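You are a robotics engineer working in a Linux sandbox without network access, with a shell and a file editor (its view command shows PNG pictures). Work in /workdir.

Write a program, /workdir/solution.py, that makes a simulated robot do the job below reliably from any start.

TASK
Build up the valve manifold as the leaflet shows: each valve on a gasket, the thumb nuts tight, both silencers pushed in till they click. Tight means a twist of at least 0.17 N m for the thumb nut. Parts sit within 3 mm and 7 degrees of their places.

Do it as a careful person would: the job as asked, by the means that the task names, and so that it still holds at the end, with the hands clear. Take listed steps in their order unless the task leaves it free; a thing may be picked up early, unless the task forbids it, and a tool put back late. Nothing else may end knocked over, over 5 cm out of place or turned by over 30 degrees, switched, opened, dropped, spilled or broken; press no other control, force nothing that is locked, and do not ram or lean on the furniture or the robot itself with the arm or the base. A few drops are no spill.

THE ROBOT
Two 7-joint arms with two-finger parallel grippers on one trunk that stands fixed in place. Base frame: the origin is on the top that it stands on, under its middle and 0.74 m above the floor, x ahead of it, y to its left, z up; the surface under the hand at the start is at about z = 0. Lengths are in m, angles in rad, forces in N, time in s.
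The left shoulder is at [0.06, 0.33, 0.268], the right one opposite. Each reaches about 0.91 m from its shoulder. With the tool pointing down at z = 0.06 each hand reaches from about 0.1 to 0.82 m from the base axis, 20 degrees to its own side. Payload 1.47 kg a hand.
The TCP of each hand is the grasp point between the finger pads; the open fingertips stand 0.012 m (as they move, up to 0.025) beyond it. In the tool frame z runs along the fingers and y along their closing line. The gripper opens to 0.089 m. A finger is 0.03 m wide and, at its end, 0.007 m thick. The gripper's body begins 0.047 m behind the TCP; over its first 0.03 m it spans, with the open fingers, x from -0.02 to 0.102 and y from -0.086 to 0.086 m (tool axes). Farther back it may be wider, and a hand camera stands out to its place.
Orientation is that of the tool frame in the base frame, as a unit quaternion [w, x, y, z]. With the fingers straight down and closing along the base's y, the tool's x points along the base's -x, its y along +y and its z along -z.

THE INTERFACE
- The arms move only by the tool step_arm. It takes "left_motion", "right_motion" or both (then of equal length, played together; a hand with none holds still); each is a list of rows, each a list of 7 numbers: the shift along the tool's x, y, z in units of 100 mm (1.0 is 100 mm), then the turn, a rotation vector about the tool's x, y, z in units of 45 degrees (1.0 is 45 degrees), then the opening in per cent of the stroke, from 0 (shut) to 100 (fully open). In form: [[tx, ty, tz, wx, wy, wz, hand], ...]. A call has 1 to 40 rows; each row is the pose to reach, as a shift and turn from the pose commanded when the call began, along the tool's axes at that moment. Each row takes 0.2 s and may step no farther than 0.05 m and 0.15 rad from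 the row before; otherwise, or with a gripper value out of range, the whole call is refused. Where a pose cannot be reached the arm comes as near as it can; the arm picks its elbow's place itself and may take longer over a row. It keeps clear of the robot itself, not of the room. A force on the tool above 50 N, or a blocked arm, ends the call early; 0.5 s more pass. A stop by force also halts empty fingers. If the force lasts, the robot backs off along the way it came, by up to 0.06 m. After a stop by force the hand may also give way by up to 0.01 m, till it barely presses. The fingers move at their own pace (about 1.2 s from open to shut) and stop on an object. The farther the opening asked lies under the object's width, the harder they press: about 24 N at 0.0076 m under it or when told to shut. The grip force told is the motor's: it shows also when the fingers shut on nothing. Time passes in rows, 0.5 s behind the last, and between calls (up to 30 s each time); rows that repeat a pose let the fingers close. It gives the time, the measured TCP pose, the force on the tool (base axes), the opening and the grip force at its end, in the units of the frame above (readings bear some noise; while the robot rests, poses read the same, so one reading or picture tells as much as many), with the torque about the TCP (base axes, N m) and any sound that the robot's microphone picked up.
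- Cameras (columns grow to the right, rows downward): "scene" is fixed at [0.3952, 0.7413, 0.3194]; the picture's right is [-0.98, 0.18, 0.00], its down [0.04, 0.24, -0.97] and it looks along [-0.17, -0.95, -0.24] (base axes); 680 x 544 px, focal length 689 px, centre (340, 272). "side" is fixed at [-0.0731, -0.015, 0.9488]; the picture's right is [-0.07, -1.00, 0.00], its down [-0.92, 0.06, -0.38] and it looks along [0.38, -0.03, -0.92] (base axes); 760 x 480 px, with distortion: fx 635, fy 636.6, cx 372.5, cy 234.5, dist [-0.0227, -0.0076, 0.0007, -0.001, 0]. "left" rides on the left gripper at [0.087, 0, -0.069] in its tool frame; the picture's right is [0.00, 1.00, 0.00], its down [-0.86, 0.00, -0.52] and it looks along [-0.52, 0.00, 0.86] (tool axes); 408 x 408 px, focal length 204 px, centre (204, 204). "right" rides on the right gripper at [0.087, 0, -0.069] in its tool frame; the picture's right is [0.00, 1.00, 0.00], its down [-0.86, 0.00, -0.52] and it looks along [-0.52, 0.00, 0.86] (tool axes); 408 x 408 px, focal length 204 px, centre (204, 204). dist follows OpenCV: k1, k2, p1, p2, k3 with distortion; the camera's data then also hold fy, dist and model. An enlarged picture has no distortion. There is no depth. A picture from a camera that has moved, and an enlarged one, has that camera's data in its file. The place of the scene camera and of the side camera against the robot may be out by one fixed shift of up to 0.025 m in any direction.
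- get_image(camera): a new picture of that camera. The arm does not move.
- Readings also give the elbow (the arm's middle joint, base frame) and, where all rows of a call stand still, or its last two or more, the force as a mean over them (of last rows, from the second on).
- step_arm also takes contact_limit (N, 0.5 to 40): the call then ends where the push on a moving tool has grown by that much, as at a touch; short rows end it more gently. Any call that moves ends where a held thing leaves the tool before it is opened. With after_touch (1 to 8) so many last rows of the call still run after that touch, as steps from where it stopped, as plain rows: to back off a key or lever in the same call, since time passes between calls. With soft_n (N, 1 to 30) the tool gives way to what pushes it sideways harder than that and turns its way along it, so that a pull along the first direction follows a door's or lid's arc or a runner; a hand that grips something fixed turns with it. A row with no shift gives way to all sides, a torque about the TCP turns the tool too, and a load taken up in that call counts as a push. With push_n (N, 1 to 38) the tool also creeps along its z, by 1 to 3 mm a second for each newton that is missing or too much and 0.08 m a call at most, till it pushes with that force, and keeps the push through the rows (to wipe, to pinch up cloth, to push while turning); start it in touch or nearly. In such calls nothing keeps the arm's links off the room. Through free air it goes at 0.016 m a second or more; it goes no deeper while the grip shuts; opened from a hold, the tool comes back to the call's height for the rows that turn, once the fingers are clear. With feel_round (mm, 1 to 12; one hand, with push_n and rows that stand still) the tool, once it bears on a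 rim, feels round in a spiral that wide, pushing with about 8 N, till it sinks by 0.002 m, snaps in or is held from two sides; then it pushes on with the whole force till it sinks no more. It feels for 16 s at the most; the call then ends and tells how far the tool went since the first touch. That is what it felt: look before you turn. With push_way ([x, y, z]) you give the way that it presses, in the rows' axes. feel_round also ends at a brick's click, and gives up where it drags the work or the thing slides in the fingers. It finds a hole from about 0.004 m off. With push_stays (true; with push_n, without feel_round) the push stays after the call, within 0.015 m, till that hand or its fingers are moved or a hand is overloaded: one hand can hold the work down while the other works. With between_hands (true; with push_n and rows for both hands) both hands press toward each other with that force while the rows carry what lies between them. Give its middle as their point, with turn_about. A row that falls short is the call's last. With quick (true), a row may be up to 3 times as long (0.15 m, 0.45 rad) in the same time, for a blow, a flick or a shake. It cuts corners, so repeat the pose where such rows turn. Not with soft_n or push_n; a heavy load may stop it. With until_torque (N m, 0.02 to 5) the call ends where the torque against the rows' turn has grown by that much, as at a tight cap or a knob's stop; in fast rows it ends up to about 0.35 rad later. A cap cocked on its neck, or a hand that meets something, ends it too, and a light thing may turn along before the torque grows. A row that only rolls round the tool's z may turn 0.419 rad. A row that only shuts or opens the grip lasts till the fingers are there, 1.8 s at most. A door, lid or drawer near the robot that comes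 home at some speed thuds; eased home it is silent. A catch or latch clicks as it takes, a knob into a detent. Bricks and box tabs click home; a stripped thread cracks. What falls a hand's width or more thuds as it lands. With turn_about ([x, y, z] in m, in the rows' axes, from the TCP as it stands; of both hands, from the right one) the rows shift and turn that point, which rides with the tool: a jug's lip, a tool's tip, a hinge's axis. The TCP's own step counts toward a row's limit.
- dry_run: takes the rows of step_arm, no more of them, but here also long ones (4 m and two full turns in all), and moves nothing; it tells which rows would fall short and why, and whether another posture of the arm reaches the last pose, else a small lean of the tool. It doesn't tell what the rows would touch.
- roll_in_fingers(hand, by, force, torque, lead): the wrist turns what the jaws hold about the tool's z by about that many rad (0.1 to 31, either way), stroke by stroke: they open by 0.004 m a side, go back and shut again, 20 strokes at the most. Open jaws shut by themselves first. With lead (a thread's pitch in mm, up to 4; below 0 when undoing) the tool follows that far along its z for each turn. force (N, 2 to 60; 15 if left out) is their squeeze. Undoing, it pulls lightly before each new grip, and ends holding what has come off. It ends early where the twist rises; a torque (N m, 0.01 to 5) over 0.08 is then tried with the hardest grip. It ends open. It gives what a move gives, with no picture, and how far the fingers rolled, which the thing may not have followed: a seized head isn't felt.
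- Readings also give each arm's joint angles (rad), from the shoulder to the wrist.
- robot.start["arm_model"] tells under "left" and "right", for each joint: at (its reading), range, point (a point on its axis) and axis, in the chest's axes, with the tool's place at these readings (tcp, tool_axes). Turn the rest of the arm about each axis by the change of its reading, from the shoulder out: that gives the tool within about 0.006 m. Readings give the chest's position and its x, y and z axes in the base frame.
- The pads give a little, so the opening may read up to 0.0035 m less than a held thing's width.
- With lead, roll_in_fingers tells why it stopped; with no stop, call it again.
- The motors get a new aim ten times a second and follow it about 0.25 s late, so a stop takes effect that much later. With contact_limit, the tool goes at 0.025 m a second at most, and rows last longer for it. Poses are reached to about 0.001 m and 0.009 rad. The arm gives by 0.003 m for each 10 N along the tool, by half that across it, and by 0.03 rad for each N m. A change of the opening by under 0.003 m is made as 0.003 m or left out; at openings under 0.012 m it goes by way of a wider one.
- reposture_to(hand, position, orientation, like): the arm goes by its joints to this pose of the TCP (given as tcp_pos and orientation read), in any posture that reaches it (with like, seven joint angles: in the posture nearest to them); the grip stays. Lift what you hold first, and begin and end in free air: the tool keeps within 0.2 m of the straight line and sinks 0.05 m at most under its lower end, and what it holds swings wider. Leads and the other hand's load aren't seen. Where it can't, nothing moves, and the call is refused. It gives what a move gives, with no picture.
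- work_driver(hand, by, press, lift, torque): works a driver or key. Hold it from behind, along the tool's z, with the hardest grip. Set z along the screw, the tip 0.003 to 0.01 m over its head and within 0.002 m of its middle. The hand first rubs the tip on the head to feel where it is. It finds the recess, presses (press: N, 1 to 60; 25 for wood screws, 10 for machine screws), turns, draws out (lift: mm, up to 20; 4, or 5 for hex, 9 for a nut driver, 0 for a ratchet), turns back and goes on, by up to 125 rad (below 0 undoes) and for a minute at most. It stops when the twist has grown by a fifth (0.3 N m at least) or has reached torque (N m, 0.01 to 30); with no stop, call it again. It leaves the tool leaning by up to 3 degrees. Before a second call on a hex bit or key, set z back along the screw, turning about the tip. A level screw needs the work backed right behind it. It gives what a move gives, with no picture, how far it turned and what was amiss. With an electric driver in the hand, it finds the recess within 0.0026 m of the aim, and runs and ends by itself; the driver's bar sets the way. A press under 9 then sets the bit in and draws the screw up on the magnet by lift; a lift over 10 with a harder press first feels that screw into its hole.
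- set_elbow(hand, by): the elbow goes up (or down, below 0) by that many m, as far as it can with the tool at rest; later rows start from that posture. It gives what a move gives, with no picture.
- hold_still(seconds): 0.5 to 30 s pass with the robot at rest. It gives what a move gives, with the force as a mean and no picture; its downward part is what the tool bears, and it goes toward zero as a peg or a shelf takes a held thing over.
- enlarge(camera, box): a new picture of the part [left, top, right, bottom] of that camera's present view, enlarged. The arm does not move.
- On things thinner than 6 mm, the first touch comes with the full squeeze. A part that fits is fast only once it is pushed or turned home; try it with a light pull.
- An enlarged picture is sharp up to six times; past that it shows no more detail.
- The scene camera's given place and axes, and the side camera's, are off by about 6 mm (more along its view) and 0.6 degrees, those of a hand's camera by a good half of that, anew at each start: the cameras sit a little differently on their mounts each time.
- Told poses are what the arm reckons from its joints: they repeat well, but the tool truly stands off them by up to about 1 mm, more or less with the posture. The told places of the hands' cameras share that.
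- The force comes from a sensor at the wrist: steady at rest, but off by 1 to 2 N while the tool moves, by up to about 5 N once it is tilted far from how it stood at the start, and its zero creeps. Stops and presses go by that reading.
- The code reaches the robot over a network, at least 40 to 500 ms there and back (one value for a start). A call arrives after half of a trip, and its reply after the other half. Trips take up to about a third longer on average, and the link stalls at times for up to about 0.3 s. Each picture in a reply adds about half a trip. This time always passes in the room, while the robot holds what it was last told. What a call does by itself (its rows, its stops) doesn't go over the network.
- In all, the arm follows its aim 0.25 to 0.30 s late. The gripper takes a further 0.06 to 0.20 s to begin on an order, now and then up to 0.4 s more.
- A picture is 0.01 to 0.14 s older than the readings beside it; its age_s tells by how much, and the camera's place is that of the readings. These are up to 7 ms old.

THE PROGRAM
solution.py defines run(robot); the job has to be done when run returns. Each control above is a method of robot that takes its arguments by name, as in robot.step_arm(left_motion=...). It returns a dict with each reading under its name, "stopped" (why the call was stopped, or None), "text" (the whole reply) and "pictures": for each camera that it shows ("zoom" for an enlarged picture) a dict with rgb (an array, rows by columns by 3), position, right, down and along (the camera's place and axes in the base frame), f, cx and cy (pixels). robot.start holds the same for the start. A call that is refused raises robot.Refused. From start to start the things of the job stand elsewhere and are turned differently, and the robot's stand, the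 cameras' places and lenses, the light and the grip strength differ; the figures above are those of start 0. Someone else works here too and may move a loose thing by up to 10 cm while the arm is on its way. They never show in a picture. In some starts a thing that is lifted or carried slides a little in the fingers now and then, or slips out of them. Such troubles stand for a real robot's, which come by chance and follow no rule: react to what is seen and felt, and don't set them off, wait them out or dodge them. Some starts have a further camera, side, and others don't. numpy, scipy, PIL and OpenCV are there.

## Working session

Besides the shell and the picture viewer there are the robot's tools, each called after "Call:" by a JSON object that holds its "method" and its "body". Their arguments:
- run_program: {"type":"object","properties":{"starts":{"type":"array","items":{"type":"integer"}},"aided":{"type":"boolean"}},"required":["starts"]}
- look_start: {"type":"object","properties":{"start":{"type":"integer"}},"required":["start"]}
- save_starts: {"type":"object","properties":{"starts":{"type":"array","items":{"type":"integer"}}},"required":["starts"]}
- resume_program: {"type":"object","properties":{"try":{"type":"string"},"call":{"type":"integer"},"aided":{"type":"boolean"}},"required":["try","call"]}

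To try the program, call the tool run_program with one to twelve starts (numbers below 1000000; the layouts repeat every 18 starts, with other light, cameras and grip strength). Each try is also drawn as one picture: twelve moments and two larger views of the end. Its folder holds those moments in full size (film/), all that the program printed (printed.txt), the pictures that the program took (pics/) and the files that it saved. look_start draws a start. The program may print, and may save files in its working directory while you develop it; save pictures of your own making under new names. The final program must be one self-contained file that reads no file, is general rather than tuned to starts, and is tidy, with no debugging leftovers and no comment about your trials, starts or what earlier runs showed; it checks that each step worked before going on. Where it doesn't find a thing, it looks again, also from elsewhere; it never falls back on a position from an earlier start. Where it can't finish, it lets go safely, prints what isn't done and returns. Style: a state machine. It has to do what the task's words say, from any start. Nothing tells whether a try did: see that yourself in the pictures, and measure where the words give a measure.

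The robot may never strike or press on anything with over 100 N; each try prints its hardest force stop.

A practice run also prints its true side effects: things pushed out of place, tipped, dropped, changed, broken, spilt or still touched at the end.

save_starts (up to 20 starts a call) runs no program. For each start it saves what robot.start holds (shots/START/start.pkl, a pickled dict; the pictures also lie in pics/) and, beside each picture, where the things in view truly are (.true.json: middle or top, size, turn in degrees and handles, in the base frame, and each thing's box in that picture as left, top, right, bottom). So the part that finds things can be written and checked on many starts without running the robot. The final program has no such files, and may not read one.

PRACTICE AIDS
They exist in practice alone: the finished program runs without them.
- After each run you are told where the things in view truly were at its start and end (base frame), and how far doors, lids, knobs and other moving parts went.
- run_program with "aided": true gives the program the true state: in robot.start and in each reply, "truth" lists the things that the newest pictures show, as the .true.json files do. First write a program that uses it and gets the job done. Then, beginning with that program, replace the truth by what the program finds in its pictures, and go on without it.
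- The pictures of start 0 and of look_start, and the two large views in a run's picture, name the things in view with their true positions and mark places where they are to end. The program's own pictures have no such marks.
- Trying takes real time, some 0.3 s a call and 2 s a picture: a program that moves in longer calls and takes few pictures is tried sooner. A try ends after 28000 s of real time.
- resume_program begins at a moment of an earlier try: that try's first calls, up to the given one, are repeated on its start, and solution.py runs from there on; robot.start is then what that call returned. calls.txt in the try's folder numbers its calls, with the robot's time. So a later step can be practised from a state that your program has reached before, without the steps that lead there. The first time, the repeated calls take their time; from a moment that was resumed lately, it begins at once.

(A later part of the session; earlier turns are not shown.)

Call:
{"method": "run_program", "body": {"starts": [180,181,182,183,184,185,186,187,188]}}

```text
start 180: the program ran to its end; ended at 1396 s after 814 calls; force stops 0; side effects: none; picture: runs/062_start180/film.png
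truly, at the start (base frame, m): valve gasket middle [0.268, 0.276, 0.019], turned -90.0 degrees; solenoid valve middle [0.367, 0.168, 0.019], turned -90.0 degrees; valve gasket middle [0.268, 0.222, 0.019], turned -90.0 degrees; solenoid valve middle [0.367, 0.276, 0.019], turned -90.0 degrees; valve gasket middle [0.268, 0.168, 0.019], turned -90.0 degrees; solenoid valve middle [0.367, 0.222, 0.019], turned -90.0 degrees; thumb nut middle [0.261, -0.252, 0.013], turned 91.0 degrees; thumb nut middle [0.287, -0.29, 0.013], turned -3.0 degrees; thumb nut middle [0.263, -0.36, 0.013], turned 91.0 degrees; silencer middle [0.331, -0.275, 0.033], turned 91.0 degrees; silencer middle [0.332, -0.335, 0.033], turned 91.0 degrees; leaflet middle [0.538, -0.04, 0.133], turned -90.0 degrees; valve manifold middle [0.303, -0.04, 0.038], turned -90.0 degrees; yellow parts tray middle [0.297, -0.306, 0.011], turned -89.0 degrees; grey valve tray middle [0.323, 0.222, 0.009], turned -90.0 degrees; folded blue t-shirt middle [0.553, -0.533, 0.031], turned -89.0 degrees
truly, at the end (base frame, m): valve gasket middle [0.303, -0.09, 0.034], turned -89.0 degrees; solenoid valve middle [0.315, 0.011, 0.05], turned -90.0 degrees; valve gasket middle [0.303, -0.04, 0.034], turned -90.0 degrees; solenoid valve middle [0.314, -0.04, 0.05], turned -90.0 degrees; valve gasket middle [0.304, 0.01, 0.034], turned -90.0 degrees; solenoid valve middle [0.314, -0.091, 0.05], turned -91.0 degrees; thumb nut middle [0.303, -0.04, 0.072], turned 100.0 degrees; thumb nut middle [0.303, 0.01, 0.072], turned 26.0 degrees; thumb nut middle [0.303, -0.09, 0.072], turned 122.0 degrees; silencer middle [0.303, 0.064, 0.044], turned 142.0 degrees; silencer middle [0.303, -0.144, 0.044], turned 128.0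 degrees; orange t-shirt middle [0.302, 0.491, 0.04], its own corners (two of the hem, then the upper outer ends) [[0.346, 0.432, 0.006], [0.298, 0.468, 0.005], [0.308, 0.59, 0.005], [0.385, 0.452, 0.005]], the middle of its top edge [0.295, 0.516, 0.061], 17% lying open; blue t-shirt middle [0.302, -0.569, 0.04], its own corners (two of the hem, then the upper outer ends) [[0.347, -0.628, 0.006], [0.298, -0.592, 0.005], [0.309, -0.47, 0.005], [0.385, -0.608, 0.005]], the middle of its top edge [0.295, -0.544, 0.061], 17% lying open; shirt basket middle [0.3, 0.495, 0.025], turned -90.0 degrees; shirt basket middle [0.3, -0.565, 0.025], turned -90.0 degrees; yellow parts tray middle [0.297, -0.306, 0.011], turned -89.0 degrees
The manifold is built.

start 181: the program ran to its end; ended at 1282 s after 838 calls; force stops 0; side effects: none; picture: runs/062_start181/film.png
truly, at the start (base frame, m): valve gasket middle [0.266, 0.177, 0.019], turned -90.0 degrees; solenoid valve middle [0.366, 0.07, 0.019], turned -90.0 degrees; valve gasket middle [0.267, 0.123, 0.019], turned -90.0 degrees; solenoid valve middle [0.365, 0.178, 0.019], turned -90.0 degrees; valve gasket middle [0.267, 0.069, 0.019], turned -90.0 degrees; solenoid valve middle [0.366, 0.124, 0.019], turned -90.0 degrees; thumb nut middle [0.264, -0.347, 0.013], turned 93.0 degrees; thumb nut middle [0.276, -0.392, 0.013], turned 51.0 degrees; thumb nut middle [0.269, -0.455, 0.013], turned 93.0 degrees; silencer middle [0.319, -0.351, 0.013], turned -148.0 degrees; silencer middle [0.338, -0.428, 0.033], turned 93.0 degrees; blue t-shirt middle [0.302, -0.669, 0.04], its own corners (two of the hem, then the upper outer ends) [[0.346, -0.728, 0.006], [0.298, -0.692, 0.005], [0.309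, -0.57, 0.005], [0.385, -0.708, 0.005]], the middle of its top edge [0.295, -0.644, 0.061], 17% lying open; leaflet middle [0.538, -0.14, 0.133], turned -90.0 degrees; shirt basket middle [0.3, -0.665, 0.025], turned -90.0 degrees; valve manifold middle [0.303, -0.14, 0.038], turned -90.0 degrees; grey valve tray middle [0.322, 0.124, 0.009], turned -90.0 degrees
truly, at the end (base frame, m): valve gasket middle [0.304, -0.19, 0.034], turned -90.0 degrees; solenoid valve middle [0.315, -0.09, 0.05], turned -90.0 degrees; valve gasket middle [0.304, -0.141, 0.034], turned -90.0 degrees; solenoid valve middle [0.314, -0.141, 0.05], turned -90.0 degrees; valve gasket middle [0.304, -0.09, 0.034], turned -92.0 degrees; solenoid valve middle [0.314, -0.191, 0.05], turned -90.0 degrees; thumb nut middle [0.303, -0.19, 0.072], turned 99.0 degrees; thumb nut middle [0.303, -0.14, 0.072], turned 49.0 degrees; thumb nut middle [0.303, -0.09, 0.072], turned 140.0 degrees; silencer middle [0.303, -0.244, 0.044], turned -23.0 degrees; silencer middle [0.303, -0.036, 0.044], turned 161.0 degrees; orange t-shirt middle [0.302, 0.391, 0.04], its own corners (two of the hem, then the upper outer ends) [[0.346, 0.332, 0.006], [0.298, 0.368, 0.005], [0.309, 0.49, 0.005], [0.385, 0.352, 0.005]], the middle of its top edge [0.295, 0.416, 0.061], 17% lying open; shirt basket middle [0.3, 0.395, 0.025], turned -90.0 degrees; yellow parts tray middle [0.302, -0.4, 0.011], turned -87.0 degrees; blue t-shirt middle [0.302, -0.669, 0.04], its own corners (two of the hem, then the upper outer ends) [[0.346, -0.728, 0.006], [0.298, -0.692, 0.005], [0.309, -0.57, 0.005], [0.385, -0.708, 0.005]], the middle of its top edge [0.295, -0.644, 0.061], 17% lying open; shirt basket middle [0.3, -0.665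, 0.025], turned -90.0 degrees
The manifold is built.

start 182: the program ran to its end; ended at 1327 s after 884 calls; force stops 0; side effects: none; picture: runs/062_start182/film.png
truly, at the start (base frame, m): valve gasket middle [0.268, 0.376, 0.019], turned -90.0 degrees; solenoid valve middle [0.367, 0.268, 0.019], turned -90.0 degrees; valve gasket middle [0.268, 0.322, 0.019], turned -90.0 degrees; solenoid valve middle [0.367, 0.376, 0.019], turned -90.0 degrees; valve gasket middle [0.268, 0.268, 0.019], turned -90.0 degrees; solenoid valve middle [0.367, 0.322, 0.019], turned -90.0 degrees; thumb nut middle [0.278, -0.146, 0.013], turned 162.0 degrees; thumb nut middle [0.254, -0.195, 0.013], turned 162.0 degrees; thumb nut middle [0.33, -0.257, 0.013], turned -64.0 degrees; silencer middle [0.354, -0.158, 0.013], turned -96.0 degrees; silencer middle [0.327, -0.208, 0.013], turned 15.0 degrees; leaflet middle [0.538, 0.06, 0.133], turned -90.0 degrees; yellow parts tray middle [0.303, -0.202, 0.011], turned -90.0 degrees; valve manifold middle [0.303, 0.06, 0.038], turned -90.0 degrees; grey valve tray middle [0.323, 0.322, 0.009], turned -90.0 degrees; folded blue t-shirt middle [0.553, -0.433, 0.031], turned -89.0 degrees
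truly, at the end (base frame, m): valve gasket middle [0.303, 0.011, 0.034], turned -90.0 degrees; solenoid valve middle [0.313, 0.11, 0.05], turned -90.0 degrees; valve gasket middle [0.304, 0.06, 0.034], turned -89.0 degrees; solenoid valve middle [0.314, 0.06, 0.05], turned -90.0 degrees; valve gasket middle [0.303, 0.11, 0.034], turned -90.0 degrees; solenoid valve middle [0.313, 0.009, 0.05], turned -91.0 degrees; thumb nut middle [0.303, 0.06, 0.072], turned 150.0 degrees; thumb nut middle [0.303, 0.11, 0.072], turned -163.0 degrees; thumb nut middle [0.303, 0.01, 0.072], turned -101.0 degrees; silencer middle [0.303, 0.164, 0.044], turned -40.0 degrees; silencer middle [0.303, -0.044, 0.044], turned 22.0 degrees; blue t-shirt middle [0.302, -0.469, 0.04], its own corners (two of the hem, then the upper outer ends) [[0.347, -0.528, 0.006], [0.298, -0.492, 0.005], [0.309, -0.37, 0.005], [0.385, -0.508, 0.005]], the middle of its top edge [0.295, -0.444, 0.061], 17% lying open; shirt basket middle [0.3, -0.465, 0.025], turned -90.0 degrees; orange t-shirt middle [0.301, 0.591, 0.04], its own corners (two of the hem, then the upper outer ends) [[0.346, 0.532, 0.006], [0.298, 0.568, 0.005], [0.308, 0.69, 0.005], [0.385, 0.552, 0.005]], the middle of its top edge [0.295, 0.616, 0.061], 17% lying open; grey valve tray middle [0.323, 0.322, 0.009], turned -90.0 degrees; shirt basket middle [0.3, 0.595, 0.025], turned -90.0 degrees
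PICK: the fingers met something on their way down to the thumb nut
The manifold is built.

start 183: the program ran to its end; ended at 1409 s after 852 calls; force stops 0; side effects: none; picture: runs/062_start183/film.png
truly, at the start (base frame, m): valve gasket middle [0.201, 0.313, 0.019], turned -85.0 degrees; solenoid valve middle [0.309, 0.213, 0.019], turned -85.0 degrees; valve gasket middle [0.206, 0.259, 0.019], turned -85.0 degrees; solenoid valve middle [0.3, 0.321, 0.019], turned -85.0 degrees; valve gasket middle [0.21, 0.205, 0.019], turned -85.0 degrees; solenoid valve middle [0.304, 0.267, 0.019], turned -85.0 degrees; thumb nut middle [0.247, -0.201, 0.013], turned -31.0 degrees; thumb nut middle [0.219, -0.247, 0.013], turned 89.0 degrees; thumb nut middle [0.231, -0.294, 0.013], turned 116.0 degrees; silencer middle [0.263, -0.242, 0.013], turned 105.0 degrees; silencer middle [0.3, -0.262, 0.013], turned 116.0 degrees; leaflet middle [0.488, 0.01, 0.133], turned -90.0 degrees; yellow parts tray middle [0.254, -0.248, 0.011], turned -91.0 degrees; grey valve tray middle [0.26, 0.263, 0.009], turned -85.0 degrees; valve manifold middle [0.253, 0.01, 0.038], turned -90.0 degrees; folded blue t-shirt middle [0.503, -0.483, 0.031], turned -89.0 degrees
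truly, at the end (base frame, m): valve gasket middle [0.253, -0.04, 0.034], turned -90.0 degrees; solenoid valve middle [0.265, 0.059, 0.05], turned -90.0 degrees; valve gasket middle [0.253, 0.01, 0.034], turned -90.0 degrees; solenoid valve middle [0.263, 0.011, 0.05], turned -90.0 degrees; valve gasket middle [0.253, 0.06, 0.034], turned -90.0 degrees; solenoid valve middle [0.265, -0.04, 0.05], turned -90.0 degrees; thumb nut middle [0.253, 0.06, 0.072], turned 38.0 degrees; thumb nut middle [0.253, 0.01, 0.072], turned 104.0 degrees; thumb nut middle [0.253, -0.04, 0.072], turned 143.0 degrees; silencer middle [0.253, 0.114, 0.044], turned 63.0 degrees; silencer middle [0.253, -0.094, 0.044], turned 2.0 degrees; blue t-shirt middle [0.252, -0.519, 0.04], its own corners (two of the hem, then the upper outer ends) [[0.297, -0.578, 0.006], [0.248, -0.542, 0.005], [0.259, -0.42, 0.005], [0.335, -0.558, 0.005]], the middle of its top edge [0.245, -0.494, 0.061], 17% lying open; orange t-shirt middle [0.251, 0.541, 0.04], its own corners (two of the hem, then the upper outer ends) [[0.296, 0.482, 0.006], [0.248, 0.518, 0.005], [0.258, 0.64, 0.005], [0.335, 0.502, 0.005]], the middle of its top edge [0.245, 0.566, 0.061], 17% lying open; shirt basket middle [0.25, -0.515, 0.025], turned -90.0 degrees; shirt basket middle [0.25, 0.545, 0.025], turned -90.0 degrees; folded blue t-shirt middle [0.503, -0.483, 0.031], turned -89.0 degrees
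The manifold is built.

start 184: the program ran to its end; ended at 1451 s after 835 calls; force stops 0; side effects: none; picture: runs/062_start184/film.png
truly, at the start (base frame, m): valve gasket middle [0.268, 0.276, 0.019], turned -90.0 degrees; solenoid valve middle [0.367, 0.168, 0.019], turned -90.0 degrees; valve gasket middle [0.268, 0.222, 0.019], turned -90.0 degrees; solenoid valve middle [0.367, 0.276, 0.019], turned -90.0 degrees; valve gasket middle [0.268, 0.168, 0.019], turned -90.0 degrees; solenoid valve middle [0.367, 0.222, 0.019], turned -90.0 degrees; thumb nut middle [0.286, -0.248, 0.013], turned -142.0 degrees; thumb nut middle [0.268, -0.302, 0.013], turned 90.0 degrees; thumb nut middle [0.268, -0.356, 0.013], turned 90.0 degrees; silencer middle [0.338, -0.272, 0.033], turned 90.0 degrees; silencer middle [0.338, -0.332, 0.033], turned 90.0 degrees; leaflet middle [0.543, -0.042, 0.133], turned -91.0 degrees; yellow parts tray middle [0.303, -0.302, 0.011], turned -90.0 degrees; valve manifold middle [0.303, -0.04, 0.038], turned -90.0 degrees; grey valve tray middle [0.323, 0.222, 0.009], turned -90.0 degrees; blue t-shirt middle [0.302, -0.569, 0.04], its own corners (two of the hem, then the upper outer ends) [[0.347, -0.628, 0.006], [0.298, -0.592, 0.005], [0.309, -0.47, 0.005], [0.385, -0.608, 0.005]], the middle of its top edge [0.295, -0.544, 0.061], 17% lying open
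truly, at the end (base frame, m): valve gasket middle [0.303, -0.089, 0.034], turned -90.0 degrees; solenoid valve middle [0.315, 0.01, 0.05], turned -90.0 degrees; valve gasket middle [0.303, -0.04, 0.034], turned -90.0 degrees; solenoid valve middle [0.315, -0.04, 0.05], turned -90.0 degrees; valve gasket middle [0.303, 0.011, 0.034], turned -89.0 degrees; solenoid valve middle [0.315, -0.09, 0.05], turned -90.0 degrees; thumb nut middle [0.303, 0.01, 0.072], turned -141.0 degrees; thumb nut middle [0.303, -0.04, 0.072], turned 114.0 degrees; thumb nut middle [0.303, -0.09, 0.072], turned 113.0 degrees; silencer middle [0.303, 0.064, 0.044], turned 141.0 degrees; silencer middle [0.303, -0.144, 0.044], turned 125.0 degrees; orange t-shirt middle [0.302, 0.491, 0.04], its own corners (two of the hem, then the upper outer ends) [[0.346, 0.432, 0.006], [0.298, 0.468, 0.005], [0.308, 0.59, 0.005], [0.385, 0.452, 0.005]], the middle of its top edge [0.295, 0.516, 0.061], 17% lying open; blue t-shirt middle [0.302, -0.569, 0.04], its own corners (two of the hem, then the upper outer ends) [[0.347, -0.628, 0.006], [0.298, -0.592, 0.005], [0.309, -0.47, 0.005], [0.385, -0.608, 0.005]], the middle of its top edge [0.295, -0.544, 0.061], 17% lying open; shirt basket middle [0.3, 0.495, 0.025], turned -90.0 degrees; shirt basket middle [0.3, -0.565, 0.025], turned -90.0 degrees; yellow parts tray middle [0.303, -0.302, 0.011], turned -90.0 degrees
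CARRY: the left hand was stopped: stopped in row 2 (left hand): the held thing left the tool; the commanded pose is now the measured one
The manifold is built.

start 185: the program ran to its end; ended at 1497 s after 876 calls; force stops 0; side effects: none; picture: runs/062_start185/film.png
truly, at the start (base frame, m): valve gasket middle [0.258, 0.322, 0.019], turned -91.0 degrees; solenoid valve middle [0.355, 0.212, 0.019], turned -91.0 degrees; valve gasket middle [0.257, 0.268, 0.019], turned -91.0 degrees; solenoid valve middle [0.357, 0.32, 0.019], turned -91.0 degrees; valve gasket middle [0.256, 0.214, 0.019], turned -91.0 degrees; solenoid valve middle [0.356, 0.266, 0.019], turned -91.0 degrees; thumb nut middle [0.255, -0.2, 0.013], turned 93.0 degrees; thumb nut middle [0.258, -0.254, 0.013], turned 93.0 degrees; thumb nut middle [0.335, -0.301, 0.013], turned -5.0 degrees; silencer middle [0.294, -0.284, 0.013], turned 120.0 degrees; silencer middle [0.316, -0.195, 0.013], turned 51.0 degrees; leaflet middle [0.545, 0.027, 0.133], turned -92.0 degrees; grey valve tray middle [0.312, 0.267, 0.009], turned -91.0 degrees; valve manifold middle [0.303, 0.01, 0.038], turned -90.0 degrees; yellow parts tray middle [0.293, -0.252, 0.011], turned -87.0 degrees; folded blue t-shirt middle [0.553, -0.483, 0.031], turned -89.0 degrees
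truly, at the end (base frame, m): valve gasket middle [0.303, -0.041, 0.034], turned -90.0 degrees; solenoid valve middle [0.314, 0.06, 0.05], turned -90.0 degrees; valve gasket middle [0.303, 0.011, 0.034], turned -87.0 degrees; solenoid valve middle [0.314, 0.011, 0.05], turned -90.0 degrees; valve gasket middle [0.303, 0.061, 0.034], turned -90.0 degrees; solenoid valve middle [0.314, -0.04, 0.05], turned -90.0 degrees; thumb nut middle [0.303, 0.06, 0.072], turned 98.0 degrees; thumb nut middle [0.303, 0.01, 0.072], turned 117.0 degrees; thumb nut middle [0.303, -0.04, 0.072], turned 64.0 degrees; silencer middle [0.303, 0.114, 0.044], turned 23.0 degrees; silencer middle [0.303, -0.094, 0.044], turned 22.0 degrees; blue t-shirt middle [0.302, -0.519, 0.04], its own corners (two of the hem, then the upper outer ends) [[0.347, -0.578, 0.006], [0.298, -0.542, 0.005], [0.309, -0.42, 0.005], [0.385, -0.558, 0.005]], the middle of its top edge [0.295, -0.494, 0.061], 17% lying open; orange t-shirt middle [0.301, 0.541, 0.04], its own corners (two of the hem, then the upper outer ends) [[0.346, 0.482, 0.006], [0.298, 0.518, 0.005], [0.308, 0.64, 0.005], [0.385, 0.502, 0.005]], the middle of its top edge [0.295, 0.566, 0.061], 17% lying open; shirt basket middle [0.3, -0.515, 0.025], turned -90.0 degrees; shirt basket middle [0.3, 0.545, 0.025], turned -90.0 degrees; grey valve tray middle [0.312, 0.267, 0.009], turned -91.0 degrees
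PICK: the fingers met something on their way down to the silencer
The manifold is built.

start 186: the program ran to its end; ended at 1343 s after 864 calls; force stops 0; side effects: none; picture: runs/062_start186/film.png
truly, at the start (base frame, m): valve gasket middle [0.262, 0.338, 0.019], turned -94.0 degrees; solenoid valve middle [0.354, 0.224, 0.019], turned -94.0 degrees; valve gasket middle [0.259, 0.284, 0.019], turned -94.0 degrees; solenoid valve middle [0.361, 0.332, 0.019], turned -94.0 degrees; valve gasket middle [0.255, 0.23, 0.019], turned -94.0 degrees; solenoid valve middle [0.357, 0.278, 0.019], turned -94.0 degrees; thumb nut middle [0.268, -0.198, 0.013], turned 90.0 degrees; thumb nut middle [0.268, -0.252, 0.013], turned 90.0 degrees; thumb nut middle [0.268, -0.306, 0.013], turned 90.0 degrees; silencer middle [0.319, -0.204, 0.013], turned 12.0 degrees; silencer middle [0.335, -0.244, 0.013], turned 170.0 degrees; grey valve tray middle [0.314, 0.281, 0.009], turned -94.0 degrees; leaflet middle [0.538, 0.01, 0.133], turned -90.0 degrees; valve manifold middle [0.303, 0.01, 0.038], turned -90.0 degrees; yellow parts tray middle [0.303, -0.252, 0.011], turned -90.0 degrees; orange t-shirt middle [0.301, 0.541, 0.04], its own corners (two of the hem, then the upper outer ends) [[0.346, 0.482, 0.006], [0.298, 0.518, 0.005], [0.308, 0.64, 0.005], [0.385, 0.502, 0.005]], the middle of its top edge [0.295, 0.566, 0.061], 17% lying open
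truly, at the end (base frame, m): valve gasket middle [0.303, -0.039, 0.034], turned -90.0 degrees; solenoid valve middle [0.314, 0.061, 0.05], turned -90.0 degrees; valve gasket middle [0.303, 0.011, 0.034], turned -90.0 degrees; solenoid valve middle [0.314, 0.01, 0.05], turned -90.0 degrees; valve gasket middle [0.303, 0.06, 0.034], turned -90.0 degrees; solenoid valve middle [0.314, -0.04, 0.05], turned -90.0 degrees; thumb nut middle [0.303, 0.06, 0.072], turned 116.0 degrees; thumb nut middle [0.303, 0.01, 0.072], turned 97.0 degrees; thumb nut middle [0.303, -0.04, 0.072], turned 59.0 degrees; silencer middle [0.303, 0.114, 0.044], turned 112.0 degrees; silencer middle [0.303, -0.094, 0.044], turned -74.0 degrees; blue t-shirt middle [0.302, -0.519, 0.04], its own corners (two of the hem, then the upper outer ends) [[0.347, -0.578, 0.006], [0.298, -0.542, 0.005], [0.309, -0.42, 0.005], [0.385, -0.558, 0.005]], the middle of its top edge [0.295, -0.494, 0.061], 17% lying open; orange t-shirt middle [0.301, 0.541, 0.04], its own corners (two of the hem, then the upper outer ends) [[0.346, 0.482, 0.006], [0.298, 0.518, 0.005], [0.308, 0.64, 0.005], [0.385, 0.502, 0.005]], the middle of its top edge [0.295, 0.566, 0.061], 17% lying open; shirt basket middle [0.3, -0.515, 0.025], turned -90.0 degrees; shirt basket middle [0.3, 0.545, 0.025], turned -90.0 degrees; grey valve tray middle [0.314, 0.281, 0.009], turned -94.0 degrees
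PICK: the fingers didn't close on the silencer
The manifold is built.

start 187: the program ran to its end; ended at 1430 s after 880 calls; force stops 0; side effects: none; picture: runs/062_start187/film.png
truly, at the start (base frame, m): valve gasket middle [0.268, 0.276, 0.019], turned -90.0 degrees; solenoid valve middle [0.367, 0.168, 0.019], turned -90.0 degrees; valve gasket middle [0.268, 0.222, 0.019], turned -90.0 degrees; solenoid valve middle [0.367, 0.276, 0.019], turned -90.0 degrees; valve gasket middle [0.268, 0.168, 0.019], turned -90.0 degrees; solenoid valve middle [0.367, 0.222, 0.019], turned -90.0 degrees; thumb nut middle [0.256, -0.259, 0.013], turned 54.0 degrees; thumb nut middle [0.268, -0.302, 0.013], turned 90.0 degrees; thumb nut middle [0.268, -0.356, 0.013], turned 90.0 degrees; silencer middle [0.306, -0.259, 0.013], turned 114.0 degrees; silencer middle [0.328, -0.301, 0.013], turned 159.0 degrees; leaflet middle [0.538, -0.04, 0.133], turned -90.0 degrees; valve manifold middle [0.303, -0.04, 0.038], turned -90.0 degrees; grey valve tray middle [0.323, 0.222, 0.009], turned -90.0 degrees; yellow parts tray middle [0.303, -0.302, 0.011], turned -90.0 degrees
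truly, at the end (base frame, m): valve gasket middle [0.301, -0.09, 0.034], turned -90.0 degrees; solenoid valve middle [0.312, 0.01, 0.05], turned -90.0 degrees; valve gasket middle [0.302, -0.04, 0.034], turned -90.0 degrees; solenoid valve middle [0.313, -0.039, 0.05], turned -90.0 degrees; valve gasket middle [0.301, 0.011, 0.034], turned -90.0 degrees; solenoid valve middle [0.313, -0.09, 0.05], turned -91.0 degrees; thumb nut middle [0.301, -0.09, 0.072], turned 45.0 degrees; thumb nut middle [0.302, -0.04, 0.072], turned 140.0 degrees; thumb nut middle [0.302, 0.01, 0.072], turned 125.0 degrees; silencer middle [0.302, 0.064, 0.044], turned 111.0 degrees; silencer middle [0.301, -0.144, 0.044], turned 3.0 degrees; orange t-shirt middle [0.302, 0.491, 0.04], its own corners (two of the hem, then the upper outer ends) [[0.346, 0.432, 0.006], [0.298, 0.468, 0.005], [0.308, 0.59, 0.005], [0.385, 0.452, 0.005]], the middle of its top edge [0.295, 0.516, 0.061], 17% lying open; blue t-shirt middle [0.302, -0.569, 0.04], its own corners (two of the hem, then the upper outer ends) [[0.347, -0.628, 0.006], [0.298, -0.592, 0.005], [0.309, -0.47, 0.005], [0.385, -0.608, 0.005]], the middle of its top edge [0.295, -0.544, 0.061], 17% lying open; shirt basket middle [0.3, 0.495, 0.025], turned -90.0 degrees; shirt basket middle [0.3, -0.565, 0.025], turned -90.0 degrees; yellow parts tray middle [0.303, -0.302, 0.011], turned -90.0 degrees
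The manifold is built.

start 188: the program ran to its end; ended at 1396 s after 807 calls; force stops 0; side effects: none; picture: runs/062_start188/film.png
truly, at the start (base frame, m): valve gasket middle [0.204, 0.271, 0.019], turned -88.0 degrees; solenoid valve middle [0.306, 0.166, 0.019], turned -88.0 degrees; valve gasket middle [0.206, 0.217, 0.019], turned -88.0 degrees; solenoid valve middle [0.303, 0.274, 0.019], turned -88.0 degrees; valve gasket middle [0.208, 0.163, 0.019], turned -88.0 degrees; solenoid valve middle [0.305, 0.22, 0.019], turned -88.0 degrees; thumb nut middle [0.218, -0.259, 0.013], turned 95.0 degrees; thumb nut middle [0.223, -0.313, 0.013], turned 95.0 degrees; thumb nut middle [0.287, -0.313, 0.013], turned -76.0 degrees; silencer middle [0.29, -0.276, 0.033], turned 95.0 degrees; silencer middle [0.272, -0.366, 0.013], turned -122.0 degrees; leaflet middle [0.489, -0.059, 0.133], turned -90.0 degrees; folded blue t-shirt middle [0.503, -0.533, 0.031], turned -89.0 degrees; folded blue t-shirt middle [0.511, -0.528, 0.01], turned -91.0 degrees; valve manifold middle [0.253, -0.04, 0.038], turned -90.0 degrees; grey valve tray middle [0.261, 0.219, 0.009], turned -88.0 degrees
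truly, at the end (base frame, m): valve gasket middle [0.252, -0.09, 0.034], turned -92.0 degrees; solenoid valve middle [0.264, 0.01, 0.05], turned -89.0 degrees; valve gasket middle [0.253, -0.04, 0.034], turned -90.0 degrees; solenoid valve middle [0.264, -0.04, 0.05], turned -90.0 degrees; valve gasket middle [0.253, 0.01, 0.034], turned -89.0 degrees; solenoid valve middle [0.264, -0.09, 0.05], turned -90.0 degrees; thumb nut middle [0.252, -0.09, 0.072], turned 102.0 degrees; thumb nut middle [0.252, -0.04, 0.072], turned 156.0 degrees; thumb nut middle [0.252, 0.01, 0.072], turned 31.0 degrees; silencer middle [0.253, 0.064, 0.044], turned 140.0 degrees; silencer middle [0.252, -0.144, 0.044], turned -1.0 degrees; orange t-shirt middle [0.252, 0.491, 0.04], its own corners (two of the hem, then the upper outer ends) [[0.296, 0.432, 0.006], [0.248, 0.468, 0.005], [0.259, 0.59, 0.005], [0.335, 0.452, 0.005]], the middle of its top edge [0.245, 0.516, 0.061], 17% lying open; blue t-shirt middle [0.252, -0.569, 0.04], its own corners (two of the hem, then the upper outer ends) [[0.296, -0.628, 0.006], [0.248, -0.592, 0.005], [0.259, -0.47, 0.005], [0.335, -0.608, 0.005]], the middle of its top edge [0.245, -0.544, 0.061], 17% lying open; shirt basket middle [0.25, 0.495, 0.025], turned -90.0 degrees; shirt basket middle [0.25, -0.565, 0.025], turned -90.0 degrees; yellow parts tray middle [0.258, -0.31, 0.011], turned -85.0 degrees
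The manifold is built.
```

```bash
cd /workdir && cmp solution.py final_d.py && cmp solution.py runs/062_start188/solution.py && cmp solution.py runs/061_start171/solution.py && echo same; grep -nE "open\(|exec\(|pickle|imread|imwrite|truth|start [0-9]" solution.py; python3 - <<'EOF'
import glob,cv2,numpy as np,os
ims=[]
for d in sorted(glob.glob('runs/061_*')+glob.glob('runs/062_*')):
    fs=sorted(glob.glob(d+'/pics/*zoom.png'),key=lambda f:int(os.path.basename(f).split('_')[0]))
    print(d[-3:],len(fs),end='; ')
    im=cv2.imread(fs[-2]); h=im.shape[0]; im=cv2.resize(im[h//8:h*6//8],(240,150),interpolation=cv2.INTER_AREA)
    cv2.putText(im,d[-3:],(2,14),0,0.5,(0,0,255),1); ims.append(im)
cv2.imwrite('ends18.png',np.vstack([np.hstack(ims[i:i+6]) for i in range(0,18,6)]))
EOF
```

```text
same
171 109; 172 111; 173 115; 174 113; 175 109; 176 111; 177 117; 178 111; 179 111; 180 109; 181 111; 182 116; 183 111; 184 113; 185 115; 186 116; 187 112; 188 108; 
```

View /workdir/ends18.png

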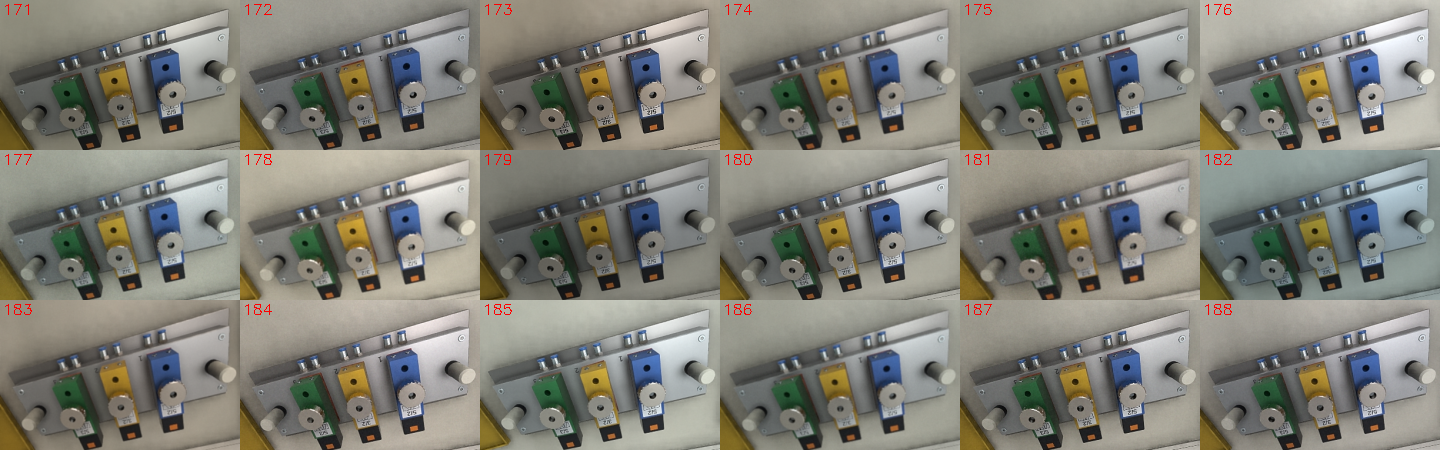

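```bash
cd /workdir && cmp solution.py final_d.py && echo identical && python3 -c "import ast;ast.parse(open('solution.py').read());print('parses')" && wc -l solution.py && grep -nE "open\(|truth|pickle|imread|imwrite|np\.load|np\.save" solution.py; echo grep-done
```

```text
identical
parses
1812 solution.py
grep-done
```

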